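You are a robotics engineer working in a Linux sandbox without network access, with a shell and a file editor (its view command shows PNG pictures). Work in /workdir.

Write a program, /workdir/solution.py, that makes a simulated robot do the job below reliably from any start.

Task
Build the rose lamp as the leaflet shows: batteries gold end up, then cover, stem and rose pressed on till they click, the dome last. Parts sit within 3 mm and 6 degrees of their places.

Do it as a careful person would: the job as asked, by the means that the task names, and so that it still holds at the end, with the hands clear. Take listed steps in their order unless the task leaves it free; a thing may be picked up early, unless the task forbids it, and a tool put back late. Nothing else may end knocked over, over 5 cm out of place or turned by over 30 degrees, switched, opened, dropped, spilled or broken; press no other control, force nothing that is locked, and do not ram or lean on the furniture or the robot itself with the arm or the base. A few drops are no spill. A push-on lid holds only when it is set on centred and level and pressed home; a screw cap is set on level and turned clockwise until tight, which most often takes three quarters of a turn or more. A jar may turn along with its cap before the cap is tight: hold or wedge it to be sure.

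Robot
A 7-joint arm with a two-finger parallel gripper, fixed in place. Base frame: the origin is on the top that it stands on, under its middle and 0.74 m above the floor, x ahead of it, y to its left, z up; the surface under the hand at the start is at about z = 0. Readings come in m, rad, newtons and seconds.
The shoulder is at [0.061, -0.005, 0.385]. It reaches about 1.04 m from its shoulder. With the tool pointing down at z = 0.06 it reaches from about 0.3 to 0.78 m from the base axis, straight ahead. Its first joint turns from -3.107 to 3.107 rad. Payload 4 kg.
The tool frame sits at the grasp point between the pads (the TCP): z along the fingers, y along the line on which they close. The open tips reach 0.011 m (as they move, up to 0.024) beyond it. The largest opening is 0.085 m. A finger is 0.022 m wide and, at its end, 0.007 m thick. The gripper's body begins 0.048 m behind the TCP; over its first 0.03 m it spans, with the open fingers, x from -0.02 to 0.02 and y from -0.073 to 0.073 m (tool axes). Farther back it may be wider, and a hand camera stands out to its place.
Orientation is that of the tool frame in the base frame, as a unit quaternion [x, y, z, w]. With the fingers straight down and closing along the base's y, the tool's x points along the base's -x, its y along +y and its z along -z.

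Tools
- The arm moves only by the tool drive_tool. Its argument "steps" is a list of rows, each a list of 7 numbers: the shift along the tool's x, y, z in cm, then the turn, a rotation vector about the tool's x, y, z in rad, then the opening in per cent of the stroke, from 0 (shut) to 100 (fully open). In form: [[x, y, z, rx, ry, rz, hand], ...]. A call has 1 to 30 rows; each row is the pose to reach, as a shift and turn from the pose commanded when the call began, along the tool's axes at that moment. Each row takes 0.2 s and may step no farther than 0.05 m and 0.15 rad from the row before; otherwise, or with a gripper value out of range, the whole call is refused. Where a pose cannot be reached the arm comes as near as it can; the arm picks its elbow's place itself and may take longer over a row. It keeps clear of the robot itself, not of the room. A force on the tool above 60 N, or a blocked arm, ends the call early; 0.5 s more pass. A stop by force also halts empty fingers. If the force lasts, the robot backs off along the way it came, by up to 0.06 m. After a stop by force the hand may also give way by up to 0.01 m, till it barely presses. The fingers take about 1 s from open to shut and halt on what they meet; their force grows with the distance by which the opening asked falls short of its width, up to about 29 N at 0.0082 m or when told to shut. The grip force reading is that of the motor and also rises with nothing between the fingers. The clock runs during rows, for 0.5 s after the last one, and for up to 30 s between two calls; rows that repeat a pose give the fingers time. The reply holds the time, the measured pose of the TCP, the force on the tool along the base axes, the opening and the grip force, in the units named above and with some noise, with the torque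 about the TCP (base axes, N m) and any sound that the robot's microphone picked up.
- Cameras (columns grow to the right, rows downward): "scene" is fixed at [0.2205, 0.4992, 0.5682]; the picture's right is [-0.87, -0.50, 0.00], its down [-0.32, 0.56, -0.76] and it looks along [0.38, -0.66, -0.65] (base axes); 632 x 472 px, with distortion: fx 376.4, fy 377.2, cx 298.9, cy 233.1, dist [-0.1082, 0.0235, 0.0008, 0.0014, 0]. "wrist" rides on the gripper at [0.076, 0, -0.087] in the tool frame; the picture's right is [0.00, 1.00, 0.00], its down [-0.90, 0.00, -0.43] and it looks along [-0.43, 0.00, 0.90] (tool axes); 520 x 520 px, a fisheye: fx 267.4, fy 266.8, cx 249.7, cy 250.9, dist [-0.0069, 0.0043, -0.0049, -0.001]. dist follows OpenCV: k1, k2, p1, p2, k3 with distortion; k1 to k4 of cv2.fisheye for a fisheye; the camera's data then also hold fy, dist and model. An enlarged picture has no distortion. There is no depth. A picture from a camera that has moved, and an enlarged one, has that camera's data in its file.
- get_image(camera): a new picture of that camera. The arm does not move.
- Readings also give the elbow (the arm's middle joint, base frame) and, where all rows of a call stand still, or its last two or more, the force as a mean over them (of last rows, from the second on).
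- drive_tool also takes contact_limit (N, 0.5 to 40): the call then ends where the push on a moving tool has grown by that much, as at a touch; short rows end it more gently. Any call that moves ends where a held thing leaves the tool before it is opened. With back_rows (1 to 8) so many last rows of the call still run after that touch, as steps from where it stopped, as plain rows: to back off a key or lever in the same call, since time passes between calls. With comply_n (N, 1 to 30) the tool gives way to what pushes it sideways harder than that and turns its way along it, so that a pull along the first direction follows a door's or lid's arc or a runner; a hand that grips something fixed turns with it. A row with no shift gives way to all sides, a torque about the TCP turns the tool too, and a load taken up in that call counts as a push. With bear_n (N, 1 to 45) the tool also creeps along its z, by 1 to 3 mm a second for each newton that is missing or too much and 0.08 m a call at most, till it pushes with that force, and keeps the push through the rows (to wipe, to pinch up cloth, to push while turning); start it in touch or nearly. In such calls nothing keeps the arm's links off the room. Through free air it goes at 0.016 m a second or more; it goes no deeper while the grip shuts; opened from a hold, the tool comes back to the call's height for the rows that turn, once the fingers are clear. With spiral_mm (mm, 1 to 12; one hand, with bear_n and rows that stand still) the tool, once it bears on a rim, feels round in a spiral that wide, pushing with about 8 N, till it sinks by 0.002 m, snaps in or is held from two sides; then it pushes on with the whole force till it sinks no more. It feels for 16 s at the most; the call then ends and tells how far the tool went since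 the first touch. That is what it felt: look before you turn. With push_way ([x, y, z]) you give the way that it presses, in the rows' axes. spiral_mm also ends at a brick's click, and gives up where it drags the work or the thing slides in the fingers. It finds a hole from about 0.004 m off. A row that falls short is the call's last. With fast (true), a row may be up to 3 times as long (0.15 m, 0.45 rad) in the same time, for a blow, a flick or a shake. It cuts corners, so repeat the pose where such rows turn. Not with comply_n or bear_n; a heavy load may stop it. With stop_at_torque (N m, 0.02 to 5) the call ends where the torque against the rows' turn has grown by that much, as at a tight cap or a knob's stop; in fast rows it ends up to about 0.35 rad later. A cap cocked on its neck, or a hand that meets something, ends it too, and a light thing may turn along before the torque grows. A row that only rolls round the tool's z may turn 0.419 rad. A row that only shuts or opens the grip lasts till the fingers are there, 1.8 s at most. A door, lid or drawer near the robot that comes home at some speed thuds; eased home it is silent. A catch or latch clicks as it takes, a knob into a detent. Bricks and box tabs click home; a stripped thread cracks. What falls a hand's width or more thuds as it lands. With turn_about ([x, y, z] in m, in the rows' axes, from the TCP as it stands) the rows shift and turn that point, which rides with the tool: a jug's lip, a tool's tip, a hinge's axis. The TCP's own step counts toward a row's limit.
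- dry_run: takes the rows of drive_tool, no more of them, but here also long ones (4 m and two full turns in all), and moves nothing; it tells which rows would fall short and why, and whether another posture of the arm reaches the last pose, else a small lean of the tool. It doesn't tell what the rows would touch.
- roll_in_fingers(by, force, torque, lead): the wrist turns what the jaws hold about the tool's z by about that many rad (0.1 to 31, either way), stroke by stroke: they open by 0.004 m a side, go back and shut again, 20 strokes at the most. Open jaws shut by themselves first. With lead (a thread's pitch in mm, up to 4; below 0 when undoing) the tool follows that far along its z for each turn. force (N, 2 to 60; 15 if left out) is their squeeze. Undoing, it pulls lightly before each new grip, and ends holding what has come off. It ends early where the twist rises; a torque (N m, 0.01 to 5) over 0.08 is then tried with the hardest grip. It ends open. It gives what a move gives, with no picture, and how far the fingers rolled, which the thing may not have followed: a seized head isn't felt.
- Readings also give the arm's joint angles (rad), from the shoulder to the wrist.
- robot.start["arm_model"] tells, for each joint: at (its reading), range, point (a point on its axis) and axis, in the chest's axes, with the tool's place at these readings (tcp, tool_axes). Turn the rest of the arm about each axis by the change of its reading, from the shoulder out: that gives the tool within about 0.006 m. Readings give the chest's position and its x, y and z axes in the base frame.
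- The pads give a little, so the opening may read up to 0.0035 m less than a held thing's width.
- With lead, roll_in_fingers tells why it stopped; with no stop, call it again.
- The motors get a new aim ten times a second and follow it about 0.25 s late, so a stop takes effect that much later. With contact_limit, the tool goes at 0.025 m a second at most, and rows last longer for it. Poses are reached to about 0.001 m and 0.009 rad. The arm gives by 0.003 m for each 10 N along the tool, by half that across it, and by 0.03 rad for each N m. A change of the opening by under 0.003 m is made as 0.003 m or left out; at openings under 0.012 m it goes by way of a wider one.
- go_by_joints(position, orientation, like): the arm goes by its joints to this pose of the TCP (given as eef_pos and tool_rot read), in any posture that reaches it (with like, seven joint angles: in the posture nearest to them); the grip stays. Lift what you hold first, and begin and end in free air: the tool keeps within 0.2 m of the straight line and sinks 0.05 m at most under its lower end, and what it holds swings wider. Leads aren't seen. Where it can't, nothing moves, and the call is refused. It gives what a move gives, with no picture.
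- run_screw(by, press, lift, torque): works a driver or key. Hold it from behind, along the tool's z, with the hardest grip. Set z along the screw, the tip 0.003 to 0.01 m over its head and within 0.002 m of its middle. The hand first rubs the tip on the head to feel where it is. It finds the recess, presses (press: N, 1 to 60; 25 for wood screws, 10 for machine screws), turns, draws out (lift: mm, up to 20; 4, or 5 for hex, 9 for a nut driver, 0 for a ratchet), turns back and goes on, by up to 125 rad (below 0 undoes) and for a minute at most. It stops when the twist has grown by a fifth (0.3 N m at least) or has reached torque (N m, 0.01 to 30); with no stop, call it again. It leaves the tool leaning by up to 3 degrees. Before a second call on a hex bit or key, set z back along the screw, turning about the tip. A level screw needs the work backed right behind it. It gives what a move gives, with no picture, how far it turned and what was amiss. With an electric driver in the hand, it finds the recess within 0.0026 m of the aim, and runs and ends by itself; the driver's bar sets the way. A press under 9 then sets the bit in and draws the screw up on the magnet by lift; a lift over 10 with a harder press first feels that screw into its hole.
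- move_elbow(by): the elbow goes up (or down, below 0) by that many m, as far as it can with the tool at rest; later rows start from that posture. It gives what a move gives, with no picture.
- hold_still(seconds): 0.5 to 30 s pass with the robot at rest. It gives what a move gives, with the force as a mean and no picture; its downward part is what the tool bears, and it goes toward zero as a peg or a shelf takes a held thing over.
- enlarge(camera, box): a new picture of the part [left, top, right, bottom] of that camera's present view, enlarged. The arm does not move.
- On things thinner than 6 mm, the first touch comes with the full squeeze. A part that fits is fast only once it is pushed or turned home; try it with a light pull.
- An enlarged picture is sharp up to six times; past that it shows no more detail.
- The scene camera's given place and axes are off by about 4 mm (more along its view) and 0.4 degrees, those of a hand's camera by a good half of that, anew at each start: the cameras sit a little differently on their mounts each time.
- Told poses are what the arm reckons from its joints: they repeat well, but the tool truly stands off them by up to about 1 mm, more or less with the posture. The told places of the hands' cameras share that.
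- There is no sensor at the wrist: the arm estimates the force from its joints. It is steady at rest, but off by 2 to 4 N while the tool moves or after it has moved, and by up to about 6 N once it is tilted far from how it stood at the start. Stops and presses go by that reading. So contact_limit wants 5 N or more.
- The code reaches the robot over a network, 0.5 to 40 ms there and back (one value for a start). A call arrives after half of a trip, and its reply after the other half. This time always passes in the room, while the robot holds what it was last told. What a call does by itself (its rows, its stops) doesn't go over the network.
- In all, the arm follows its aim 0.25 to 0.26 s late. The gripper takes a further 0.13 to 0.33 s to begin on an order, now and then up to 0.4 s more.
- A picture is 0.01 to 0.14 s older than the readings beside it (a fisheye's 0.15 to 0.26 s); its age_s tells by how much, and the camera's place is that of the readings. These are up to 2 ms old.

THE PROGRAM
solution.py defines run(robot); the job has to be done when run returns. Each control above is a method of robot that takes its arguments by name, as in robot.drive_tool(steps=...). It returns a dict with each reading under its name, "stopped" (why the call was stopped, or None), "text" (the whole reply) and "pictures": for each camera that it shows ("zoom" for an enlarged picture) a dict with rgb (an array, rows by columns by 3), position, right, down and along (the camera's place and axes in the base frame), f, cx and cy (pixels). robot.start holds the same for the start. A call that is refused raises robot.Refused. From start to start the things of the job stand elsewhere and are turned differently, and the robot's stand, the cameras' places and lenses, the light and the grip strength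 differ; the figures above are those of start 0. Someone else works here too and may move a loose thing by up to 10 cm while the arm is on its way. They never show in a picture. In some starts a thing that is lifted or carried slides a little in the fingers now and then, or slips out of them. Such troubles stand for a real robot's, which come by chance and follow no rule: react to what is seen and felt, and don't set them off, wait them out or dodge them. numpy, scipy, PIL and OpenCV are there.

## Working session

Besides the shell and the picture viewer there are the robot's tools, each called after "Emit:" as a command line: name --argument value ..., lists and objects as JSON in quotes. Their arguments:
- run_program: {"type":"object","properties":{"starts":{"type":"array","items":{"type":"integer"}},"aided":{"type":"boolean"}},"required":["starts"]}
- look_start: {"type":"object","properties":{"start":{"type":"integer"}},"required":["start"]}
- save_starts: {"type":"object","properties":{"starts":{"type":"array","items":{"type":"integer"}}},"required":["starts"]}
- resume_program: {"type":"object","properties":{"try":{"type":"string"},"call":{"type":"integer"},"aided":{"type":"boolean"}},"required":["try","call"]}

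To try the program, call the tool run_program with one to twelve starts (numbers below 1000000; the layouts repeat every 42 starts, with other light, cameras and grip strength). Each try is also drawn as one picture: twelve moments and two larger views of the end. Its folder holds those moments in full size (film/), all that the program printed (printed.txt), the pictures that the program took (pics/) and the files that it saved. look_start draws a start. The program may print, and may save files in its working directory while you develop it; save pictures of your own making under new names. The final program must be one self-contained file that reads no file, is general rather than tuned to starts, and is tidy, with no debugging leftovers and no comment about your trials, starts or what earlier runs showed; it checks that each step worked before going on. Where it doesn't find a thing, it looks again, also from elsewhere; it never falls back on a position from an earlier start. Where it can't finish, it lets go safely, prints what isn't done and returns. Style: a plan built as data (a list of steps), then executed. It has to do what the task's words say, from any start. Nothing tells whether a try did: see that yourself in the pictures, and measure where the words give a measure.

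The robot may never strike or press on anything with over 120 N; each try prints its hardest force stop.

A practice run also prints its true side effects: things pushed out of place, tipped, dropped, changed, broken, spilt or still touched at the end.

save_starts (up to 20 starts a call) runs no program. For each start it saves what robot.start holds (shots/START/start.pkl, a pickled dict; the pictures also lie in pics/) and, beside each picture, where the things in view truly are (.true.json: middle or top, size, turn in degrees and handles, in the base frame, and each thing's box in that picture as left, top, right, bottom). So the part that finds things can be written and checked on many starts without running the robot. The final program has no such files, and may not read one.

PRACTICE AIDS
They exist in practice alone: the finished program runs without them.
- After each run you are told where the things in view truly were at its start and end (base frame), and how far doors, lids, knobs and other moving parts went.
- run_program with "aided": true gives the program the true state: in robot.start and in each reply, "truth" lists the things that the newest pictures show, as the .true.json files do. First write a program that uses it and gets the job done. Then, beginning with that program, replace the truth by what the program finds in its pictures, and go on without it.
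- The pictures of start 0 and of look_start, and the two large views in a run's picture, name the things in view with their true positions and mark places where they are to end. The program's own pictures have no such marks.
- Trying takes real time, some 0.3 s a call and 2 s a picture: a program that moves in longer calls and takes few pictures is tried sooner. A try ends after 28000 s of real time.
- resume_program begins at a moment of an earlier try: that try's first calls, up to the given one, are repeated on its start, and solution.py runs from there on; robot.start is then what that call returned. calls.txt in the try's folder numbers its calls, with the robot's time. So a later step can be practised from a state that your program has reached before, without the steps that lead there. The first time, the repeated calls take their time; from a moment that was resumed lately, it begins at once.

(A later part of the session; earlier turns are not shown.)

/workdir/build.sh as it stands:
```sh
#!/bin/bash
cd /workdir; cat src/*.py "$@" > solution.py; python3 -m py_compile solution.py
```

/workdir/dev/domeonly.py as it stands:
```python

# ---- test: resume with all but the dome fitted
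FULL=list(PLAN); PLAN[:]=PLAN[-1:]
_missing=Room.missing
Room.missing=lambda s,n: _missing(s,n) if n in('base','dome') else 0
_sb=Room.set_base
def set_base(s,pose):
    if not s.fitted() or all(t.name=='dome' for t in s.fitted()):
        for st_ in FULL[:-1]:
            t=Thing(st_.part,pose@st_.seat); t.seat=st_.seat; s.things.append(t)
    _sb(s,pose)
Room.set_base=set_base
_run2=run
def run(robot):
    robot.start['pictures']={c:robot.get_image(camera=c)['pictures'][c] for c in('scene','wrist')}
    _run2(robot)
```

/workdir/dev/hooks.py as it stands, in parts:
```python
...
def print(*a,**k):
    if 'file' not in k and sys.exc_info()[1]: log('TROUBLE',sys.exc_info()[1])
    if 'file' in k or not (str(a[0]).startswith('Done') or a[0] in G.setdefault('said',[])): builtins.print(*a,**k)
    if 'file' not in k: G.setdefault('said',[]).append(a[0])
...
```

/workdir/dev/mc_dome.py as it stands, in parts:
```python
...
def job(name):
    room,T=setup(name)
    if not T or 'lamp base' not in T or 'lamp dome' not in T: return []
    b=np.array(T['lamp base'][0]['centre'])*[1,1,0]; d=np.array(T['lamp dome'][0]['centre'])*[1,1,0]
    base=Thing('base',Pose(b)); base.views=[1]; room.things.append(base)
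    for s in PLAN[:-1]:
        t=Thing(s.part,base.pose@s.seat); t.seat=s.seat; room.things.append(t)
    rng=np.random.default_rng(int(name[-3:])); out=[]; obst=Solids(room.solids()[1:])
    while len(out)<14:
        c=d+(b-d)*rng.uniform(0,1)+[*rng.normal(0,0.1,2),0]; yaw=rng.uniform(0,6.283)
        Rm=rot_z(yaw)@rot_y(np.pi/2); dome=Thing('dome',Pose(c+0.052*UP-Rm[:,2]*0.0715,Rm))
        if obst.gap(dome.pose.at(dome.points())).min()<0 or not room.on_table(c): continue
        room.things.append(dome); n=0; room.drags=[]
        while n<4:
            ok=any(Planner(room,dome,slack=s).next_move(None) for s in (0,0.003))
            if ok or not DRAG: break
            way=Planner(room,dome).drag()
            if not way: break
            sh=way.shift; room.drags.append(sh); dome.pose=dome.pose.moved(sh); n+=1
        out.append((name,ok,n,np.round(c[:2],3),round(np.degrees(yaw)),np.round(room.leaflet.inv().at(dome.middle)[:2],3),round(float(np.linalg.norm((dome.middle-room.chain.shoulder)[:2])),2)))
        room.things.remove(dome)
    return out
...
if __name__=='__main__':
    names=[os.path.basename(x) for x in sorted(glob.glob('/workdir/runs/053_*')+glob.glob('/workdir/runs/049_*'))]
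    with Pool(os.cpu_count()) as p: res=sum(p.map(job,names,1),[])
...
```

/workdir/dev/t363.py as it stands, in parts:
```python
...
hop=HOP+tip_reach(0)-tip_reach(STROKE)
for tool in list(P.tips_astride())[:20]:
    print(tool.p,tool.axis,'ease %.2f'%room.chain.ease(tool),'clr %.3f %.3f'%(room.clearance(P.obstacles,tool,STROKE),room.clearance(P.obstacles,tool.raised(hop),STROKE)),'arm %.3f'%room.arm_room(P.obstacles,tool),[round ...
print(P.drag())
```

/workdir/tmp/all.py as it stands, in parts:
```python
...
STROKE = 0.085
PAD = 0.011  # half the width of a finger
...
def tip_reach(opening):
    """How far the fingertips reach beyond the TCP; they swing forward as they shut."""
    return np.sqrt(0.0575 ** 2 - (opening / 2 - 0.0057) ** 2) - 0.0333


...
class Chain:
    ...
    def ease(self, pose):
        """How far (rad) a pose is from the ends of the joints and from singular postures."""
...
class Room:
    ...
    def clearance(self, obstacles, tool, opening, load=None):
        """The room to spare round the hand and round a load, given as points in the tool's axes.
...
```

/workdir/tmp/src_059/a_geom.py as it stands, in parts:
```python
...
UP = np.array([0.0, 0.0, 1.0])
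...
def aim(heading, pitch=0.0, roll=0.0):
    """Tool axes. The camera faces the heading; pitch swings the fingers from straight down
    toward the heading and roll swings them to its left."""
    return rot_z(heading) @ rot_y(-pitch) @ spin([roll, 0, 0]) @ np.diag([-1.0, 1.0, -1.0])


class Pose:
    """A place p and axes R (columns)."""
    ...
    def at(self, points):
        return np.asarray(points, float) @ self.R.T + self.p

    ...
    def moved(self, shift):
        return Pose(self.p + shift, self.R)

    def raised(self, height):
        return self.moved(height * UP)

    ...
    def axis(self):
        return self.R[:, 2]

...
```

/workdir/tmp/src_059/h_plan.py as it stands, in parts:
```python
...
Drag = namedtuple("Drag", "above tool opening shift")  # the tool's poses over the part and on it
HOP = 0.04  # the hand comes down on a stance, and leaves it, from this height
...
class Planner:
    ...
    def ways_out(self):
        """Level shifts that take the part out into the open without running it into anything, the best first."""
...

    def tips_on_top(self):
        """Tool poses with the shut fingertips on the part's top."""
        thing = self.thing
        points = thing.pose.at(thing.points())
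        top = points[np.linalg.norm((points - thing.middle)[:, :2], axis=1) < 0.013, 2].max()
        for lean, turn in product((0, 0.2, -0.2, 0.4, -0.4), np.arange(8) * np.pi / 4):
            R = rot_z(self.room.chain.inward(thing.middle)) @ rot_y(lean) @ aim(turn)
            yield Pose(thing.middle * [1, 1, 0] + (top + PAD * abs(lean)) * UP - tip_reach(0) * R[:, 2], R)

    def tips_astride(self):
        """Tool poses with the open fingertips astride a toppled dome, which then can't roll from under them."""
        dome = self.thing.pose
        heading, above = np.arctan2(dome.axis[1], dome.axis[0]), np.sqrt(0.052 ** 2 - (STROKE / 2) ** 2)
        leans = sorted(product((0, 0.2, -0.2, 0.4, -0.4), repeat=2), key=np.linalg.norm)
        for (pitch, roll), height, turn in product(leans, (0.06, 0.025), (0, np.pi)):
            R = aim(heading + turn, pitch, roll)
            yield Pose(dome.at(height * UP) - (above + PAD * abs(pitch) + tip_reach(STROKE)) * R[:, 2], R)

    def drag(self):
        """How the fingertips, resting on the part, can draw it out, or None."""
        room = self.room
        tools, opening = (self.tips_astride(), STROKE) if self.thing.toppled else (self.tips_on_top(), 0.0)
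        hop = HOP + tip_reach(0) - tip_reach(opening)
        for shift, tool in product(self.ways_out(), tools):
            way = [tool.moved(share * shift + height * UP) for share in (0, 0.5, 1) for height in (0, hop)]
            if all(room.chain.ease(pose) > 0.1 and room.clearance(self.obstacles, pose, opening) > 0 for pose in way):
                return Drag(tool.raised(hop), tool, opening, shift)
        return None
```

```bash
cd /workdir && nproc && python3 - <<'E'
import re
p='src/h_plan.py'; s=open(p).read()
s=s.replace('''    def tips_on_top(self):
        """Tool poses with the shut fingertips on the part's top."""''','''    def tips_on_top(self):
        """Tool poses with the shut fingertips on the part's top, each with the fingers' opening."""''')
s=s.replace('''            yield Pose(thing.middle * [1, 1, 0] + (top + PAD * abs(lean)) * UP - tip_reach(0) * R[:, 2], R)
''','''            yield Pose(thing.middle * [1, 1, 0] + (top + PAD * abs(lean)) * UP - tip_reach(0) * R[:, 2], R), 0.0
''')
old=s[s.index('    def tips_astride(self):'):]
new='''    def tips_astride(self):
        """The same with the open fingertips astride a toppled dome, which then can't roll from under them.
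        Half open, they stand higher, which keeps the elbow farther from the shelf."""
        dome = self.thing.pose
        heading = np.arctan2(dome.axis[1], dome.axis[0])
        leans = sorted(product((0, 0.2, -0.2, 0.4, -0.4, 0.7, -0.7), (0, 0.2, -0.2, 0.4, -0.4)), key=np.linalg.norm)
        for opening, (pitch, roll), height, turn in product((STROKE, 0.045), leans, (0.06, 0.025), (0, np.pi)):
            R, above = aim(heading + turn, pitch, roll), np.sqrt(0.052 ** 2 - (opening / 2) ** 2)
            back = (above + PAD * abs(np.sin(pitch))) / np.cos(pitch) + tip_reach(opening)
            yield Pose(dome.at(height * UP) - back * R[:, 2], R), opening

    def drag(self):
        """How the fingertips, resting on the part, can draw it out, or None."""
        room = self.room

        def is_free(tool, opening, shift):
            way = (tool.moved(share * shift + height * UP) for share in (0, 1, 0.5) for height in (0, hop(opening)))
            return all(room.chain.ease(pose) > 0.1 and room.clearance(self.obstacles, pose, opening) > 0 for pose in way)

        def hop(opening):
            return HOP + tip_reach(0) - tip_reach(opening)

        tips = self.tips_astride() if self.thing.toppled else self.tips_on_top()
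        tips = [(tool, opening) for tool, opening in tips if is_free(tool, opening, 0.0)]
        for shift, (tool, opening) in product(self.ways_out() if tips else [], tips):
            if is_free(tool, opening, shift):
                return Drag(tool.raised(hop(opening)), tool, opening, shift)
        return None
'''
open(p,'w').write(s.replace(old,new))
E
cd dev; sed -i 's/^hop=HOP.*$/hop=0.05/; s/^for tool in list(P.tips_astride())\[:20\]:/for tool,op in P.tips_astride():\n  if room.chain.ease(tool)>0.1 and room.arm_room(P.obstacles,tool)>-0.006:/; s/^    print(tool.p,tool.axis,/    print(op,tool.p,tool.axis,/; s/,\[round(room.arm_room(Solids(\[s\]),tool),3) for s in room.fixtures()\])/)/; s/^print(P.drag())/w=P.drag(); print(w and (w.tool.p,w.tool.axis,w.opening,w.shift))/' t363.py; time python3 t363.py; grep -n "def aim" -A6 ../src/a_geom.py
```

```text
2
shoulder [0.06   0.0001 0.3847] leaflet [0.645 0.105 0.   ] -134.00000000000003 board [0.575 0.27  0.   ]
0.7497248184519186 0.2839506172839506 [ 0.229  -0.2114  0.052 ] [-0.7635  0.6457 -0.    ] in leaflet axes [ 0.5165 -0.0795  0.052 ]
stances [(False, 0), (False, 0), (False, 0), (False, 0), (False, 0), (False, 0), (False, 0), (False, 0), (False, 0), (False, 0), (False, 0), (False, 0), (False, 0), (False, 0), (False, 0), (False, 0), (False, 0), (False, 0), (False, 0)]
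20 [[ 0.1386  0.0574  0.    ]
 [ 0.1848  0.0765  0.    ]
 [ 0.1414  0.1414  0.    ]
 [ 0.1386 -0.0574  0.    ]
 [ 0.      0.05    0.    ]
 [ 0.0191  0.0462  0.    ]
 [ 0.15    0.      0.    ]
 [ 0.2     0.      0.    ]]
0.085 [ 0.2326 -0.225   0.092 ] [ 0.1283  0.1517 -0.9801] ease 0.11 clr -1.000 0.087 arm -0.005
0.085 [ 0.2326 -0.225   0.092 ] [ 0.1283  0.1517 -0.9801] ease 0.11 clr -1.000 0.087 arm -0.005
0.085 [ 0.2275 -0.2309  0.0896] [ 0.2515  0.2973 -0.9211] ease 0.29 clr -1.000 0.025 arm -0.005
0.085 [ 0.2275 -0.2309  0.0896] [ 0.2515  0.2973 -0.9211] ease 0.29 clr -1.000 0.025 arm -0.005
0.085 [ 0.2207 -0.2266  0.0914] [ 0.3912  0.1792 -0.9027] ease 0.13 clr 0.019 0.019 arm 0.007
0.085 [ 0.2474 -0.2492  0.0914] [ 0.3912  0.1792 -0.9027] ease 0.22 clr 0.021 0.021 arm 0.003
0.085 [ 0.2207 -0.2266  0.0914] [ 0.3912  0.1792 -0.9027] ease 0.13 clr 0.019 0.019 arm 0.007
0.085 [ 0.2474 -0.2492  0.0914] [ 0.3912  0.1792 -0.9027] ease 0.22 clr 0.021 0.021 arm 0.003
0.045 [ 0.2645 -0.2414  0.1206] [ 0.  0. -1.] ease 0.11 clr 0.094 0.112 arm 0.007
0.045 [ 0.2466 -0.2084  0.1192] [-0.1283 -0.1517 -0.9801] ease 0.10 clr 0.083 0.090 arm 0.014
0.045 [ 0.229  -0.2292  0.1192] [ 0.1283  0.1517 -0.9801] ease 0.19 clr 0.080 0.093 arm 0.019
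0.045 [ 0.2733 -0.231   0.1192] [-0.1283 -0.1517 -0.9801] ease 0.16 clr 0.099 0.109 arm 0.003
0.045 [ 0.2557 -0.2518  0.1192] [ 0.1283  0.1517 -0.9801] ease 0.25 clr 0.086 0.095 arm 0.005
0.045 [ 0.229  -0.2292  0.1192] [ 0.1283  0.1517 -0.9801] ease 0.19 clr 0.080 0.093 arm 0.019
0.045 [ 0.2466 -0.2084  0.1192] [-0.1283 -0.1517 -0.9801] ease 0.10 clr 0.083 0.090 arm 0.014
0.045 [ 0.2557 -0.2518  0.1192] [ 0.1283  0.1517 -0.9801] ease 0.25 clr 0.091 0.095 arm 0.005
0.045 [ 0.2733 -0.231   0.1192] [-0.1283 -0.1517 -0.9801] ease 0.16 clr 0.088 0.109 arm 0.003
0.045 [ 0.2551 -0.1984  0.1152] [-0.2515 -0.2973 -0.9211] ease 0.16 clr 0.083 0.087 arm 0.005
0.045 [ 0.2206 -0.2392  0.1152] [ 0.2515  0.2973 -0.9211] ease 0.31 clr 0.014 0.014 arm 0.014
0.045 [ 0.2473 -0.2618  0.1152] [ 0.2515  0.2973 -0.9211] ease 0.41 clr 0.016 0.016 arm 0.002
0.045 [ 0.2206 -0.2392  0.1152] [ 0.2515  0.2973 -0.9211] ease 0.31 clr 0.014 0.014 arm 0.014
0.045 [ 0.2551 -0.1984  0.1152] [-0.2515 -0.2973 -0.9211] ease 0.16 clr 0.080 0.087 arm 0.005
0.045 [ 0.2473 -0.2618  0.1152] [ 0.2515  0.2973 -0.9211] ease 0.41 clr 0.016 0.016 arm 0.002
0.045 [ 0.2097 -0.2316  0.1168] [ 0.3912  0.1792 -0.9027] ease 0.15 clr 0.008 0.008 arm 0.015
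0.045 [ 0.2365 -0.2542  0.1168] [ 0.3912  0.1792 -0.9027] ease 0.23 clr 0.010 0.010 arm 0.028
0.045 [ 0.2097 -0.2316  0.1168] [ 0.3912  0.1792 -0.9027] ease 0.15 clr 0.008 0.008 arm 0.015
0.045 [ 0.2365 -0.2542  0.1168] [ 0.3912  0.1792 -0.9027] ease 0.23 clr 0.010 0.010 arm 0.028
(array([ 0.2466, -0.2084,  0.1192]), array([-0.1283, -0.1517, -0.9801]), 0.045, array([0.1386, 0.0574, 0.    ]))
71:def aim(heading, pitch=0.0, roll=0.0):
72-    """Tool axes. The camera faces the heading; pitch swings the fingers from straight down
73-    toward the heading and roll swings them to its left."""
74-    return rot_z(heading) @ rot_y(-pitch) @ spin([roll, 0, 0]) @ np.diag([-1.0, 1.0, -1.0])
75-
76-
77-class Pose:
real	0m10.658s
user	0m10.607s
sys	0m0.254s
```

```bash
cd /workdir && ./build.sh dev/hooks.py dev/domeonly.py dev/rosewatch.py && cat dev/rosewatch.py && cd dev && sed -e 's/rng.normal(0,0.1,2)/rng.normal(0,0.16,2)/; s/len(out)<14/len(out)<9/; s/runs\/053_\*/runs\/060_*/' mc_dome.py > mc2.py && (timeout 560 python3 mc2.py 1 > ../tmp/mc2.txt 2>&1 &)
```

```text
def watch(tag):
    def f(s,r,b,*a,**k):
        arm=G['arm']; t=arm.robot.r.get_image(camera='scene')['truth']
        x=[u for u in t if u['name'] in('lamp rose','light stem','lamp dome')]
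        log('WATCH',tag,1000*arm.pose.p,[(u['name'][-4:],[round(1000*c,1) for c in u['centre']],u['tilt'],u['yaw']) for u in x])
    return f
hook(Scout,'find_fixtures',watch('fixtures'),watch('before').__call__ and (lambda s: watch('start')(s,0,0)))
hook(Builder,'drag',watch('drag'),lambda s,*a: watch('predrag')(s,0,0))
hook(Builder,'pick',watch('pick'),lambda s,*a: watch('prepick')(s,0,0))
hook(Builder,'put_down',watch('put'),lambda s,*a: watch('preput')(s,0,0))
hook(Builder,'hover',watch('hover'))
hook(Builder,'insert',watch('insert'))
```

Emit:
resume_program --try "060_start363" --call 610

```text
start 363: the program crashed; ended at 984 s after 4 calls; force stops 0; side effects: none; picture: runs/061_start363/film.png
truly, at the start (base frame, m): lamp base middle [0.317, 0.156, 0.02], turned -112.0 degrees; battery middle [0.55, 0.443, 0.025], turned 8.0 degrees; battery middle [0.454, 0.404, 0.025], turned -123.0 degrees; battery middle [0.624, 0.453, 0.025], turned 164.0 degrees; leaf pick middle [0.64, 0.286, 0.042], turned -135.0 degrees; leaf pick middle [0.598, 0.244, 0.042], turned -135.0 degrees; lamp dome middle [0.365, -0.032, 0.072], turned -57.0 degrees; battery cover middle [0.615, 0.163, 0.037], turned -135.0 degrees; light stem middle [0.387, 0.388, 0.006], turned 39.0 degrees; lamp rose middle [0.55, 0.218, 0.038], turned -137.0 degrees; lamp parts board middle [0.576, 0.265, 0.009], turned -135.0 degrees
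truly, at the end (base frame, m): lamp base middle [0.317, 0.156, 0.02], turned -112.0 degrees; leaf pick middle [0.303, 0.121, 0.058], turned 68.0 degrees; leaf pick middle [0.332, 0.192, 0.058], turned -112.0 degrees; lamp dome middle [0.307, -0.124, 0.052], turned -131.0 degrees; battery cover middle [0.317, 0.156, 0.053], turned 167.0 degrees; light stem middle [0.317, 0.156, 0.082], turned 177.0 degrees; lamp rose middle [0.318, 0.155, 0.113], turned -130.0 degrees; rose lamp leaflet middle [0.716, 0.035, 0.133], turned -134.0 degrees
Stopped: 'truth'. Not done: set the dome over it all.
Traceback (most recent call last):
  File "solution.py", line 2269, in run
    _run2(robot)
    ~~~~~^^^^^^^
  File "solution.py", line 2250, in run
    try: _run(Spy(robot))
         ~~~~^^^^^^^^^^^^
  File "solution.py", line 2169, in run
    builder.scout.rise(0.25 - builder.arm.pose.p[2])
    ~~~~~~~~~~~~~~~~~~^^^^^^^^^^^^^^^^^^^^^^^^^^^^^^
  File "solution.py", line 1499, in rise
    obstacles = Solids(room.fixtures())
                       ~~~~~~~~~~~~~^^
  File "solution.py", line 1103, in fixtures
    solid(self.board, -BOARD, BOARD + BOARD_TOP * UP)]
    ~~~~~^^^^^^^^^^^^^^^^^^^^^^^^^^^^^^^^^^^^^^^^^^^^
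  File "solution.py", line 138, in solid
    normals = normals @ pose.R.T
                        ^^^^^^
AttributeError: 'NoneType' object has no attribute 'R'
```

Emit:
resume_program --try "060_start363" --call 610 --aided true

```text
start 363: the program ran to its end; ended at 1701 s after 411 calls; force stops 3, the hardest at 83 N; side effects: none; picture: runs/062_start363/film.png
truly, at the start (base frame, m): lamp base middle [0.317, 0.156, 0.02], turned -112.0 degrees; battery middle [0.55, 0.443, 0.025], turned 8.0 degrees; battery middle [0.454, 0.404, 0.025], turned -123.0 degrees; battery middle [0.624, 0.453, 0.025], turned 164.0 degrees; leaf pick middle [0.64, 0.286, 0.042], turned -135.0 degrees; leaf pick middle [0.598, 0.244, 0.042], turned -135.0 degrees; lamp dome middle [0.365, -0.032, 0.072], turned -57.0 degrees; battery cover middle [0.615, 0.163, 0.037], turned -135.0 degrees; light stem middle [0.387, 0.388, 0.006], turned 39.0 degrees; lamp rose middle [0.55, 0.218, 0.038], turned -137.0 degrees; lamp parts board middle [0.576, 0.265, 0.009], turned -135.0 degrees
truly, at the end (base frame, m): lamp base middle [0.315, 0.142, 0.02], turned -94.0 degrees; leaf pick middle [0.312, 0.104, 0.058], turned 86.0 degrees; leaf pick middle [0.318, 0.181, 0.058], turned -94.0 degrees; lamp dome middle [0.315, 0.142, 0.099], turned 67.0 degrees; battery cover middle [0.315, 0.142, 0.053], turned -176.0 degrees; lamp rose middle [0.315, 0.141, 0.115], turned -105.0 degrees; lamp parts board middle [0.576, 0.265, 0.009], turned -135.0 degrees; rose lamp leaflet middle [0.716, 0.035, 0.133], turned -134.0 degrees
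set the dome over it all: the arm was stopped in row 14: the force on the tool passed its limit at 83 N (the readings are from after the stop); the commanded pose is now the measured one
set the dome over it all: the part slipped out of the fingers
set the dome over it all: the arm was stopped in row 2: the force on the tool passed its limit at 62 N (the readings are from after the stop); the commanded pose is now the measured one
set the dome over it all: the arm did not get there
set the dome over it all: the arm was stopped in row 2: the force on the tool passed its limit at 65 N (the readings are from after the stop); the commanded pose is now the measured one
```

```bash
cd /workdir; cut -c1-220 runs/062_start363/log.txt | grep -v "drive_tool" | tail -50; cat tmp/mc2.txt
```

```text
[151 p32 1226/193s] WATCH predrag [ 191.6 -187.   151.1] [('dome', [230.0, -214.0, 52.0], 90, 49.0), ('stem', [315.0, 141.0, 84.0], 2, -160.0), ('rose', [315.0, 141.0, 115.0], 0, -105.0)]
[151 p32 1226/193s]   drag dome [ 247.9 -211.8  119.2] [-13. -15. -98.] [138.6  57.4   0. ] axis [-75.5  65.5   0. ]
[159 p32 1260/201s]   dragged [-0.8  0.7 32.2]
[159 p32 1260/202s] WATCH drag [ 385.7 -153.7  151.4] [('dome', [277.0, -208.0, 52.0], 90, 49.0), ('stem', [315.0, 141.0, 84.0], 2, -160.0), ('rose', [315.0, 141.0, 115.0], 0, -105.0)]
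[169 p35 1275/211s]   board 3 share 0.57 moved [-0.2 -0.3 -0. ] rot [ 0. -0.  0.]
[195 p39 1312/233s]   measure dome True floor 0.0 share 0.34 err[ 0.3 -1.3 -0. ] tilt 90/90 yaw 138/49.0 
[207 p41 1330/244s]   measure dome True floor 0.0 share 0.35 err[ 0.4 -1.4 -0. ] tilt 90/90 yaw 138/49.0 
[207 p41 1330/253s] WATCH predrag [ 242.7 -179.5  149.9] [('dome', [277.0, -208.0, 52.0], 90, 49.0), ('rose', [315.0, 141.0, 115.0], 0, -105.0)]
[207 p41 1330/253s]   drag dome [ 312.1 -240.4  120.6] [   0.    0. -100.] [ 76.5 184.8   0. ] axis [-74.6  66.6  -0. ]
[217 p41 1369/262s]   dragged [ 1.1 -0.2 37. ]
[217 p41 1369/262s] WATCH drag [389.8 -55.8 157.6] [('dome', [290.0, -145.0, 52.0], 90, 49.0), ('rose', [315.0, 141.0, 115.0], 0, -105.0)]
[223 p43 1379/268s]   board 2 share 0.59 moved [-0.1  0.2 -0. ] rot [ 0.  -0.  -0.1]
[231 p45 1392/277s]   measure dome False floor 0.0 share 0.08 err[24.6 73.3 57.7] tilt 63/90 yaw 116/49.0 
[253 p51 1428/298s]   measure dome True floor 0.0 share 0.39 err[ 0.1  2.  -2.8] tilt 88/90 yaw 140/49.0 
[253 p51 1428/298s]   found 6 ['dome[ 290 -143   49]'] missing []
[259 p53 1437/306s]   measure dome True floor 0.0 share 0.38 err[-0.8  2.2 -2.8] tilt 88/90 yaw 140/49.0 
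[259 p53 1437/317s] WATCH predrag [277.6 -89.4 144.1] [('dome', [290.0, -145.0, 52.0], 90, 49.0), ('rose', [315.0, 141.0, 115.0], 0, -105.0)]
[259 p53 1437/317s]   drag dome [ 302.8 -132.    88.2] [-11.  -41.6 -90.3] [ 92.4 -38.3   0. ] axis [-76.7  64.1   3.4]
[269 p53 1482/326s]   dragged [-0.4 -0.  59.2]
[269 p53 1482/327s] WATCH drag [ 394.8 -170.3  147.4] [('dome', [385.0, -178.0, 52.0], 90, 50.0), ('rose', [315.0, 141.0, 115.0], 0, -105.0)]
[282 p56 1499/336s]   board 3 share 0.65 moved [ 0.6 -1.5 -0. ] rot [-0.  -0.  -0.4]
[294 p58 1517/347s]   measure dome True floor 0.0 share 0.37 err[ 0.4 -1.7 -2.8] tilt 88/90 yaw 139/50.0 
[294 p58 1517/349s] WATCH prepick [ 333.7 -140.6  151.6] [('dome', [385.0, -178.0, 52.0], 90, 50.0), ('rose', [315.0, 141.0, 115.0], 0, -105.0)]
[294 p58 1517/349s]   pick dome w20 c1.0 lean 17 roll 15 ease 0.15 op 36 to [280. 410.   0.]
[309 p59 1540/356s]   picked: last look share 0.35 moved [-0.   0.2  0. ] rot [-0. -0. -0.] op 19.5 g 28.5
[309 p59 1540/357s] WATCH pick [ 336.1 -131.4  105.8] [('dome', [385.0, -178.0, 92.0], 90, 49.0), ('rose', [315.0, 141.0, 115.0], 0, -105.0)]
[314 p59 1550/363s] WATCH preput [374.7 394.8 300. ] [('dome', [371.0, 407.0, 232.0], 1, 81.0), ('rose', [315.0, 141.0, 115.0], 0, -105.0)]
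[314 p59 1550/363s]   put down c2.0 lean 80 roll -0 ease 0.64 op 36 [370. 410.   0.] [0. 0. 1.]
[317 p60 1553/376s]    hold share 0.50 best 0.51 moved [ 0.9  0.5 -1.1] rot [-0.   0.7  0.2] err[-0.8  2.2 -2.4] tilt 1/1 yaw 90/81.0
[317 p60 1553/376s]    DRIFT dome [-0.8  0.  -3.1] -1
[323 p60 1576/384s] WATCH put [374.3 394.8 178.7] [('dome', [371.0, 408.0, 72.0], 0, 80.0), ('rose', [315.0, 141.0, 115.0], 0, -105.0)]
[336 p63 1594/393s]   board 3 share 0.60 moved [-1.   1.7 -0. ] rot [ 0.  -0.   0.4]
[344 p65 1606/403s]   measure dome True floor 0.0 share 0.56 err[ 0.1 -0.3 -0.5] tilt 0/0 yaw -0/80.0 
[344 p65 1606/405s] WATCH prepick [370.5 410.1 200.9] [('dome', [371.0, 408.0, 72.0], 0, 80.0)]
[344 p65 1606/405s]   pick dome w20 c0.0 lean 10 roll -0 ease 0.92 op 36 to [315.5 142.1  27. ]
[355 p66 1627/411s]   picked: last look share 0.57 moved [-0.  -0.1 -0. ] rot [-0.  0. -0.] op 20.0 g 28.7
[355 p66 1627/412s] WATCH pick [372.6 409.4 191.4] [('dome', [372.0, 408.0, 112.0], 0, 80.0)]
[355 p66 1627/412s]   insert c0.1 lean 10 roll -0 ease 0.38 op 36
[358 p67 1632/423s]    hold share 0.50 best 0.50 moved [-0.7  0.1  1.8] rot [-0.  -0.2  0. ] err[-0.8 -0.7 -1. ] tilt 0/0 yaw -14/67.0
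[360 p68 1640/427s]    base share 0.61 moved [-0.2  0.3  0. ] rot [ 0.  -0.   0.1] err[0.2 0.4 0. ] tilt 0/0 yaw 84/-94.0
[363 p69 1643/436s]    hold share 0.49 best 0.50 moved [-0.1  0.5 -0.3] rot [-0. -0.  0.] err[-0.8 -0.4 -1.7] tilt 0/0 yaw -13/67.0
[365 p70 1651/439s]    base share 0.65 moved [ 0.1 -0.1  0. ] rot [ 0. -0. -0.] err[0.4 0.3 0. ] tilt 0/0 yaw 84/-94.0
[367 p70 1653/440s] WATCH hover [317.2 143.9 290.4] [('dome', [316.0, 143.0, 211.0], 0, 67.0), ('stem', [315.0, 141.0, 84.0], 2, -160.0), ('rose', [315.0, 141.0, 115.0], 0, -105.0)]
[371 p71 1665/452s]    hold share 0.38 best 0.57 moved [-1.2  0.2  0.8] rot [-0.2 -0.4  0. ] err[-1.6 -1.6 -1.9] tilt 0/0 yaw -14/66.0
[373 p72 1673/455s]    base share 0.48 moved [-0.4 -0.5  0. ] rot [ 0.   0.  -0.4] err[-0.  -0.2  0. ] tilt 0/0 yaw 84/-94.0
[377 p72 1676/458s] WATCH hover [316.9 144.1 190.3] [('dome', [317.0, 143.0, 111.0], 1, 67.0), ('stem', [315.0, 141.0, 84.0], 2, -160.0), ('rose', [315.0, 141.0, 115.0], 0, -105.0)]
[379 p72 1682/461s]   inserted False left [-0.6 -0.5 -1.5] F [-2.0, 0.8, 3.2]
[379 p72 1682/462s] WATCH insert [316.7 143.  178.3] [('dome', [315.0, 142.0, 99.0], 0, 67.0), ('stem', [315.0, 142.0, 84.0], 2, -160.0), ('rose', [315.0, 141.0, 115.0], 0, -105.0)]
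[391 p75 1697/473s]   seated 0.9 -0.6 0.1 shares 0.61 0.70 err[ 0.7 -0.2 -1.1] tilt 0/0 yaw -0/67.0
[392 p75 1701/473s] end stray 0.094 shelf 0.076
162 feasible 161 with drags 22
('060_start365', False, 4, array([ 0.4  , -0.154]), 297, array([0.418, 0.039]), 0.34)
```

```bash
cd /workdir; cut -c1-230 runs/062_start363/log.txt | head -48; head -60 runs/062_start363/calls.txt | tr '\n' ';' | cut -c1-1800; cd dev; python3 - <<'E'
from rp import *
E
```

```text
[0 p0 0/2s] STEP set the dome over it all
[0 p0 0/3s] WATCH start [367.9 -28.  297.2] [('dome', [399.0, -17.0, 52.0], 90, -138.0), ('stem', [317.0, 156.0, 82.0], 0, 177.0), ('rose', [318.0, 155.0, 113.0], 3, -130.0)]
[11 p3 996/12s]   board 3 share 0.62 moved [ 1.4  0.7 -0. ] rot [-0.  -0.   0.1]
[11 p3 996/12s] fixtures [576.4 270.7  -0. ] 45.135854398735084 [ -69.  -165.5    0. ]
[11 p3 996/13s] WATCH fixtures [436.9 328.2 290.5] [('dome', [230.0, -214.0, 52.0], 90, 49.0), ('stem', [317.0, 156.0, 82.0], 0, 177.0), ('rose', [318.0, 155.0, 113.0], 3, -130.0)]
[26 p7 1020/28s]       drive_tool {} p [352.5 178.9 145.4] F [0.4, 0.3, -0.3] op 16.1  the force on the tool passed its limit at 83 N (the readings are from after the stop) 
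[27 p7 1021/29s] TROUBLE the arm was stopped in row 14: the force on the tool passed its limit at 83 N (the readings are from after the stop); the commanded pose is now the measured one
[33 p8 1028/36s]       drive_tool {} p [329.8 178.5 117.4] F [0.5, 3.0, 0.1] op 16.4  the held thing left the tool 
[33 p8 1028/36s] TROUBLE the part slipped out of the fingers
[50 p11 1053/59s]       drive_tool {} p [329.  164.8 137.1] F [0.6, -2.5, 7.2] op 35.1  the force on the tool passed its limit at 62 N (the readings are from after the stop) 
[51 p11 1054/60s] TROUBLE the arm was stopped in row 2: the force on the tool passed its limit at 62 N (the readings are from after the stop); the commanded pose is now the measured one
[59 p12 1066/71s] TROUBLE the arm did not get there
[61 p12 1069/74s]       drive_tool {} p [337.1 160.3 115.5] F [1.6, 0.3, -0.1] op 15.1  the held thing left the tool 
[61 p12 1069/74s] TROUBLE the part slipped out of the fingers
[67 p13 1078/83s]       drive_tool {} p [328.4 189.8 115. ] F [1.8, -0.2, 8.8] op 15.6  the force on the tool passed its limit at 65 N (the readings are from after the stop) 
[68 p13 1079/84s] TROUBLE the arm was stopped in row 2: the force on the tool passed its limit at 65 N (the readings are from after the stop); the commanded pose is now the measured one
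[75 p14 1089/92s] TROUBLE the arm did not get there
[107 p22 1153/147s]   measure base True floor 0.0 share 0.88 err[0.5 0.1 0. ] tilt 0/0 yaw 84/-94.0 [2.4 1.5 1.9 5.  2.4 3. ]
[113 p24 1168/153s]   board 2 share 0.61 moved [-0.9 -5.5 -0. ] rot [ 0.  -0.   0.1]
[139 p30 1208/177s]   measure dome True floor 0.0 share 0.37 err[ 0.3  0.1 -0. ] tilt 90/90 yaw 140/49.0 
[139 p30 1208/177s]   found 6 ['dome[ 230 -214   52]'] missing []
[151 p32 1226/188s]   measure dome True floor 0.0 share 0.38 err[ 0.3 -0.6 -0. ] tilt 90/90 yaw 139/49.0 
[151 p32 1226/193s] WATCH predrag [ 191.6 -187.   151.1] [('dome', [230.0, -214.0, 52.0], 90, 49.0), ('stem', [315.0, 141.0, 84.0], 2, -160.0), ('rose', [315.0, 141.0, 115.0], 0, -105.0)]
[151 p32 1226/193s]   drag dome [ 247.9 -211.8  119.2] [-13. -15. -98.] [138.6  57.4   0. ] axis [-75.5  65.5   0. ]
[155 p32 1247/196s]       drive_tool {'contact_limit': 5} p [ 248.5 -211.4  118.8] F [0.5, 1.3, 1.7] op 44.7  touch 
[156 p32 1252/198s]       drive_tool {'bear_n': 6} p [ 248.3 -211.7  118.3] F [2.3, 2.0, 6.1] op 45.2  
[157 p32 1258/201s]       drive_tool {'bear_n': 6} p [ 386.1 -154.    90.6] F [0.1, 0.0, 0.5] op 44.7  
[159 p32 1260/201s]   dragged [-0.8  0.7 32.2]
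[159 p32 1260/202s] WATCH drag [ 385.7 -153.7  151.4] [('dome', [277.0, -208.0, 52.0], 90, 49.0), ('stem', [315.0, 141.0, 84.0], 2, -160.0), ('rose', [315.0, 141.0, 115.0], 0, -105.0)]
[169 p35 1275/211s]   board 3 share 0.57 moved [-0.2 -0.3 -0. ] rot [ 0. -0.  0.]
[195 p39 1312/233s]   measure dome True floor 0.0 share 0.34 err[ 0.3 -1.3 -0. ] tilt 90/90 yaw 138/49.0 
[207 p41 1330/244s]   measure dome True floor 0.0 share 0.35 err[ 0.4 -1.4 -0. ] tilt 90/90 yaw 138/49.0 
[207 p41 1330/253s] WATCH predrag [ 242.7 -179.5  149.9] [('dome', [277.0, -208.0, 52.0], 90, 49.0), ('rose', [315.0, 141.0, 115.0], 0, -105.0)]
[207 p41 1330/253s]   drag dome [ 312.1 -240.4  120.6] [   0.    0. -100.] [ 76.5 184.8   0. ] axis [-74.6  66.6  -0. ]
[213 p41 1356/257s]       drive_tool {'contact_limit': 5} p [ 313.3 -240.4  120.4] F [-0.5, -0.5, 1.2] op 44.7  touch 
[214 p41 1361/259s]       drive_tool {'bear_n': 6} p [ 313.  -240.9  120.1] F [1.1, 1.5, 6.1] op 45.2  
[215 p41 1367/261s]       drive_tool {'bear_n': 6} p [390.1 -56.3  97.4] F [0.0, -0.8, 0.2] op 44.7  
[217 p41 1369/262s]   dragged [ 1.1 -0.2 37. ]
[217 p41 1369/262s] WATCH drag [389.8 -55.8 157.6] [('dome', [290.0, -145.0, 52.0], 90, 49.0), ('rose', [315.0, 141.0, 115.0], 0, -105.0)]
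[223 p43 1379/268s]   board 2 share 0.59 moved [-0.1  0.2 -0. ] rot [ 0.  -0.  -0.1]
[231 p45 1392/277s]   measure dome False floor 0.0 share 0.08 err[24.6 73.3 57.7] tilt 63/90 yaw 116/49.0 
[253 p51 1428/298s]   measure dome True floor 0.0 share 0.39 err[ 0.1  2.  -2.8] tilt 88/90 yaw 140/49.0 
[253 p51 1428/298s]   found 6 ['dome[ 290 -143   49]'] missing []
[259 p53 1437/306s]   measure dome True floor 0.0 share 0.38 err[-0.8  2.2 -2.8] tilt 88/90 yaw 140/49.0 
[259 p53 1437/317s] WATCH predrag [277.6 -89.4 144.1] [('dome', [290.0, -145.0, 52.0], 90, 49.0), ('rose', [315.0, 141.0, 115.0], 0, -105.0)]
[259 p53 1437/317s]   drag dome [ 302.8 -132.    88.2] [-11.  -41.6 -90.3] [ 92.4 -38.3   0. ] axis [-76.7  64.1   3.4]
[265 p53 1469/322s]       drive_tool {'contact_limit': 5} p [ 301.7 -132.3   91.6] F [-0.4, 0.1, 2.4] op 85.3  touch 
[266 p53 1474/324s]       drive_tool {'bear_n': 6} p [ 301.5 -132.5   91. ] F [-1.1, -1.6, 5.8] op 85.3  
1 3.7 s drive_tool;2 5.2 s go_by_joints;3 6.3 s drive_tool;4 7.1 s drive_tool;5 7.1 s get_image;6 9.4 s drive_tool;7 10.1 s drive_tool;8 10.1 s get_image;9 10.9 s drive_tool;10 12.4 s go_by_joints;11 14.5 s drive_tool;12 15.2 s drive_tool;13 15.2 s get_image;14 18.9 s drive_tool;15 19.6 s drive_tool;16 19.6 s get_image;17 22.1 s drive_tool;18 22.8 s drive_tool;19 22.8 s get_image;20 23.7 s drive_tool;21 25.3 s go_by_joints;22 27.2 s drive_tool;23 27.9 s drive_tool;24 27.9 s get_image;25 31.1 s drive_tool;26 31.9 s drive_tool;27 31.9 s get_image;28 47.6 s drive_tool;29 48.3 s drive_tool;30 48.3 s enlarge;31 50.4 s drive_tool;32 52.0 s go_by_joints;33 54.3 s drive_tool;34 55.9 s go_by_joints;35 57.9 s drive_tool;36 58.6 s drive_tool;37 58.6 s enlarge;38 63.1 s drive_tool;39 64.9 s go_by_joints;40 67.7 s drive_tool;41 68.4 s drive_tool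;42 68.4 s enlarge;43 74.5 s drive_tool;44 76.8 s drive_tool;45 78.4 s go_by_joints;46 79.7 s drive_tool;47 80.4 s drive_tool;48 80.4 s enlarge;49 94.3 s drive_tool;50 95.0 s drive_tool;51 95.0 s enlarge;52 100.0 s drive_tool;53 102.0 s go_by_joints;54 103.1 s drive_tool;55 103.8 s drive_tool;56 103.8 s enlarge;57 107.6 s drive_tool;58 108.3 s drive_tool;59 108.3 s enlarge;60 112.6 s drive_tool;
```

View /workdir/runs/062_start363/film.png

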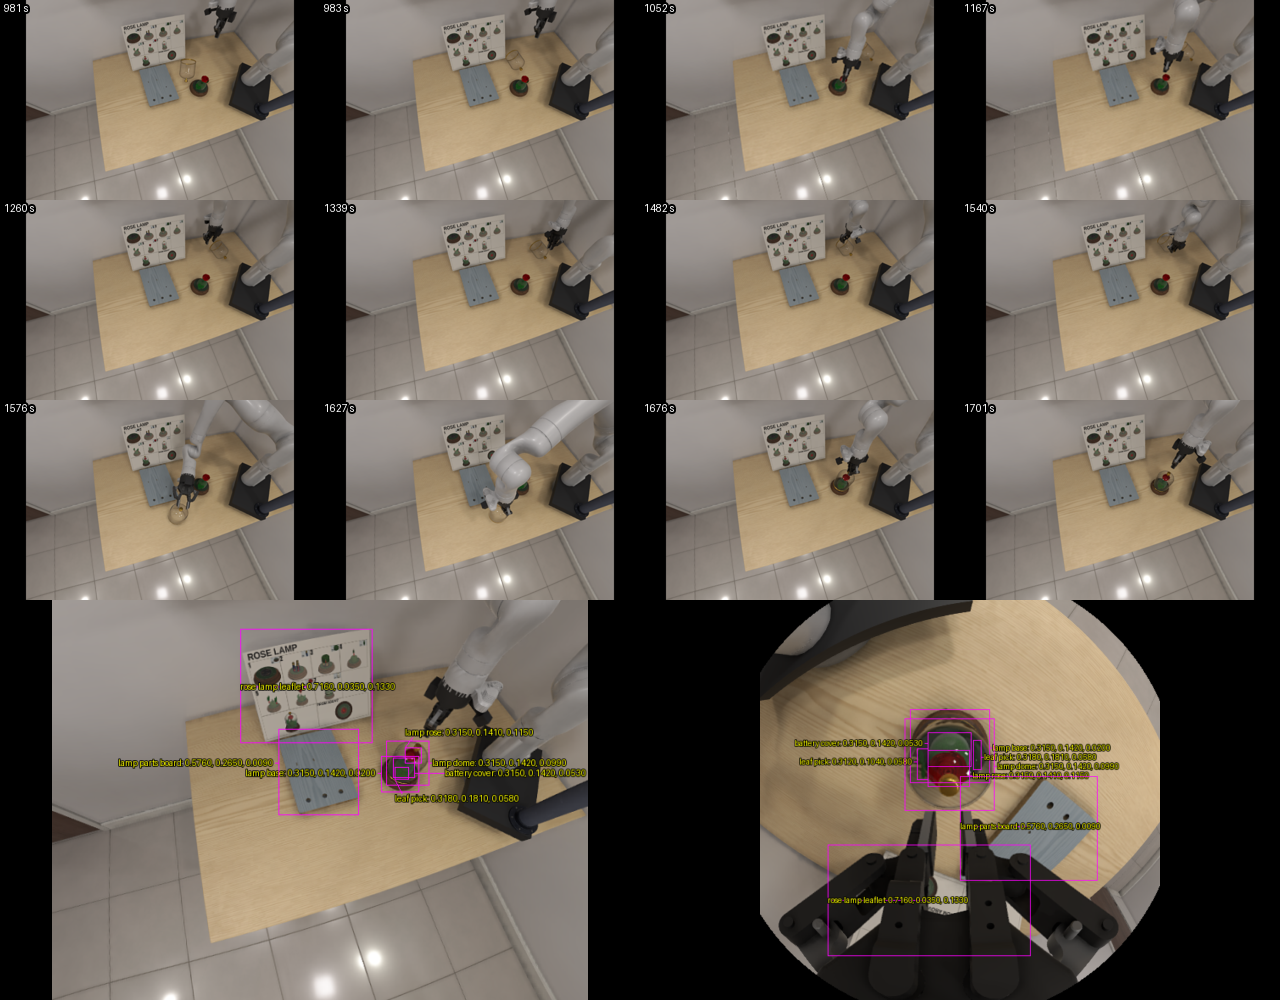

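```bash
cd /workdir; grep -h "base is no longer\|base is not to be" runs/*/printed.txt | sort | uniq -c; grep -c "measure base" runs/*/log.txt | awk -F: '$2>1' | tr '\n' ' '; echo; for r in 057 058 055 059; do grep -m3 -n "measure base\|TROUBLE" runs/${r}_*/log.txt | cut -c1-160; done; python3 - <<'E'
import re,glob
for f in sorted(glob.glob('/workdir/runs/*/log.txt')):
    step=None; n=0
    for l in open(f):
        if 'STEP' in l: step=l.split('STEP')[1].strip()
        if 'measure base' in l:
            n+=1
            if n>1 and 'battery 1' not in step: print(f.split('/')[-2],step,l.split(']',1)[1].strip()[:70])
E
```

```text
      2 Stopped: the base is not to be found. Not done: set the dome over it all.
      4 press the stem on: the base is no longer where it was
      1 put battery 1 in, gold end up: the base is no longer where it was
      1 put battery 2 in, gold end up: the base is no longer where it was
      1 put battery 3 in, gold end up: the base is no longer where it was
      2 set the dome over it all: the base is not to be found
runs/013_start23/log.txt:4 runs/013_start3/log.txt:2 runs/024_start71/log.txt:3 runs/025_start43/log.txt:2 runs/025_start44/log.txt:2 runs/029_start104/log.txt:5 runs/030_start89/log.txt:2 runs/031_start88/log.txt:5 runs/032_start98/log.txt:9 runs/035_start148/log.txt:2 runs/036_start168/log.txt:9 runs/036_start171/log.txt:3 runs/036_start175/log.txt:5 runs/036_start185/log.txt:2 runs/036_start99/log.txt:2 runs/037_start170/log.txt:2 runs/037_start172/log.txt:2 runs/037_start175/log.txt:2 runs/037_start178/log.txt:2 runs/042_start3/log.txt:2 runs/045_start301/log.txt:13 runs/052_start173/log.txt:2 
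4:[51 p11 1379/55s]   measure base True floor 0.0 share 0.78 err[-0.2  0.3  0. ] tilt 0/0 yaw 72/71.0 [-0.4 -0.2  3.8  0.1  2.3  2.5]
30:[272 p60 1716/258s] TROUBLE a part is no longer where it was
38:[361 p89 1822/328s] TROUBLE a part is no longer where it was
4:[45 p11 1374/53s]   measure base True floor 0.0 share 0.85 err[ 0.1  0.3 -0. ] tilt 0/0 yaw 69/71.0 [ 0.8 -0.3  4.3  0.2 -2.2  0.2]
4:[50 p11 1383/54s]   measure base True floor 0.0 share 0.84 err[-0.   0.4  0. ] tilt 0/0 yaw 72/71.0 [ 0.8 -0.2  4.4  0.8 -2.8  1.2]
24:[165 p31 1593/180s] TROUBLE the arm was stopped in row 6: the arm was blocked (hand on something outside); the commanded pose is now the measured one
28:[171 p31 1604/184s] TROUBLE there was no good place for the dome as it was held
6:[50 p11 1383/56s]   measure base True floor 0.0 share 0.84 err[-0.   0.4 -0. ] tilt 0/0 yaw 72/71.0 [ 0.1 -0.8  4.1 -2.7  0.6  0.7]
013_start23 press the rose on measure base True floor 0.0 share 0.81 err[-0.1  0.3 -0. ] tilt 0/0 ya
013_start23 press the rose on measure base True floor 0.0 share 0.80 err[-0.   0.1 -0. ] tilt 0/0 ya
013_start23 press the rose on measure base True floor 0.0 share 0.78 err[-0. -0.  0.] tilt 0/0 yaw 4
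013_start3 set the dome over it all measure base True floor 0.0 share 0.75 err[-0.   1.4  0. ] tilt 0/0 ya
024_start71 push leaf 2 into its slot measure base True floor 0.0 share 0.75 err[ 0.7  0.6 -0. ] tilt 0/0 ya
024_start71 push leaf 2 into its slot measure base True floor 0.0 share 0.78 err[0.5 0.2 0. ] tilt 0/0 yaw 4
025_start43 push leaf 1 into its slot measure base True floor 0.0 share 0.82 err[ 0.8 -0.3 -0. ] tilt 0/0 ya
025_start44 push leaf 2 into its slot measure base True floor 0.0 share 0.78 err[ 0.1 -0.6  0. ] tilt 0/0 ya
029_start104 press the stem on measure base True floor 0.0 share 0.78 err[-0.4  0.6  0. ] tilt 0/0 ya
029_start104 press the stem on measure base True floor 0.0 share 0.82 err[-0.4  0.6  0. ] tilt 0/0 ya
029_start104 press the stem on measure base True floor 0.0 share 0.74 err[-0.2  0.7  0. ] tilt 0/0 ya
029_start104 press the stem on measure base True floor 0.0 share 0.79 err[-0.4  0.5  0. ] tilt 0/0 ya
030_start89 push leaf 2 into its slot measure base True floor 0.0 share 0.56 err[1.5 0.2 0. ] tilt 0/0 yaw 4
031_start88 press the stem on measure base True floor 0.0 share 0.87 err[0.8 0.1 0. ] tilt 0/0 yaw -
031_start88 press the stem on measure base True floor 0.0 share 0.88 err[0.9 0.1 0. ] tilt 0/0 yaw -
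031_start88 press the stem on measure base True floor 0.0 share 0.83 err[0.9 0.  0. ] tilt 0/0 yaw -
031_start88 press the stem on measure base True floor 0.0 share 0.80 err[0.8 0.  0. ] tilt 0/0 yaw -
032_start98 put battery 2 in, gold end up measure base True floor 0.0 share 0.15 err[-1.9 -2.4  0. ] tilt 0/0 ya
032_start98 put battery 2 in, gold end up measure base True floor 0.0 share 0.15 err[-1. -3.  0.] tilt 0/0 yaw -
032_start98 put battery 2 in, gold end up measure base True floor 0.0 share 0.21 err[-0.4 -3.6  0. ] tilt 0/0 ya
032_start98 put battery 2 in, gold end up measure base True floor 0.0 share 0.25 err[-3.6 -1.7  0. ] tilt 0/0 ya
032_start98 put battery 3 in, gold end up measure base True floor 0.0 share 0.24 err[-3.5 -2.4  0. ] tilt 0/0 ya
035_start148 push leaf 1 into its slot measure base True floor 0.0 share 0.46 err[ 0.3 -0.6  0. ] tilt 0/0 ya
036_start168 set the dome over it all measure base False floor 0.0 share 0.24 err[1.4 0.4 0. ] tilt 0/0 yaw 
036_start168 set the dome over it all measure base False floor 0.0 share 0.26 err[1.  0.9 0. ] tilt 0/0 yaw 
036_start168 set the dome over it all measure base False floor 0.0 share 0.26 err[1.6 0.7 0. ] tilt 0/0 yaw 
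036_start168 set the dome over it all measure base False floor 0.0 share 0.30 err[1.3 0.8 0. ] tilt 0/0 yaw 
036_start168 set the dome over it all measure base False floor 0.0 share 0.18 err[0.7 0.7 0. ] tilt 0/0 yaw 
036_start168 set the dome over it all measure base False floor 0.0 share 0.19 err[0.6 1.  0. ] tilt 0/0 yaw 
036_start168 set the dome over it all measure base False floor 0.0 share 0.20 err[1.1 0.9 0. ] tilt 0/0 yaw 
036_start168 set the dome over it all measure base False floor 0.0 share 0.22 err[1.2 0.7 0. ] tilt 0/0 yaw 
036_start171 set the dome over it all measure base False floor 0.0 share 0.12 err[0.8 1.4 0. ] tilt 0/0 yaw 
036_start171 set the dome over it all measure base True floor 0.0 share 0.56 err[0.4 1.3 0. ] tilt 0/0 yaw 4
036_start175 set the dome over it all measure base False floor 0.0 share 0.26 err[-0.5 -0.1  0. ] tilt 0/0 y
036_start175 set the dome over it all measure base False floor 0.0 share 0.25 err[-0.1  0.  -0. ] tilt 0/0 y
036_start175 set the dome over it all measure base False floor 0.0 share 0.23 err[-0.  -0.1 -0. ] tilt 0/0 y
036_start175 set the dome over it all measure base False floor 0.0 share 0.25 err[ 0.1  0.1 -0. ] tilt 0/0 y
036_start185 set the dome over it all measure base True floor 0.0 share 0.57 err[ 0.4 -0.1  0. ] tilt 0/0 ya
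036_start99 push leaf 1 into its slot measure base True floor 0.0 share 0.74 err[-0.7  1.7  0. ] tilt 0/0 ya
037_start170 set the dome over it all measure base True floor 0.0 share 0.70 err[-0.6 -0.   0. ] tilt 0/0 ya
037_start172 set the dome over it all measure base True floor 0.0 share 0.74 err[ 0.3 -0.   0. ] tilt 0/0 ya
037_start175 set the dome over it all measure base True floor 0.0 share 0.73 err[-0.   0.3  0. ] tilt 0/0 ya
037_start178 set the dome over it all measure base True floor 0.0 share 0.58 err[-0.7  0.2  0. ] tilt 0/0 ya
042_start3 set the dome over it all measure base True floor 0.0 share 0.70 err[-0.5  1.4 -0. ] tilt 0/0 ya
045_start301 press the stem on measure base True floor 0.0 share 0.79 err[-0.1  0.2  0. ] tilt 0/0 ya
045_start301 press the stem on measure base True floor 0.0 share 0.78 err[-0.1  0.3  0. ] tilt 0/0 ya
045_start301 press the stem on measure base True floor 0.0 share 0.77 err[-0.1  0.3  0. ] tilt 0/0 ya
045_start301 press the stem on measure base True floor 0.0 share 0.73 err[-0.1  0.2  0. ] tilt 0/0 ya
045_start301 press the stem on measure base True floor 0.0 share 0.79 err[-0.1  0.4  0. ] tilt 0/0 ya
045_start301 press the stem on measure base True floor 0.0 share 0.81 err[-0.   0.3  0. ] tilt 0/0 ya
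045_start301 press the stem on measure base True floor 0.0 share 0.78 err[-0.2  0.3  0. ] tilt 0/0 ya
045_start301 press the stem on measure base True floor 0.0 share 0.82 err[-0.2  0.3  0. ] tilt 0/0 ya
045_start301 press the stem on measure base True floor 0.0 share 0.82 err[-0.1  0.3  0.1] tilt 0/0 ya
045_start301 press the stem on measure base True floor 0.0 share 0.80 err[-0.1  0.3  0.1] tilt 0/0 ya
045_start301 press the stem on measure base True floor 0.0 share 0.82 err[-0.1  0.3  0.1] tilt 0/0 ya
045_start301 press the stem on measure base True floor 0.0 share 0.80 err[-0.2  0.3  0.1] tilt 0/0 ya
052_start173 press the rose on measure base True floor 0.0 share 0.81 err[-0.7  0.1  0. ] tilt 0/0 ya
```

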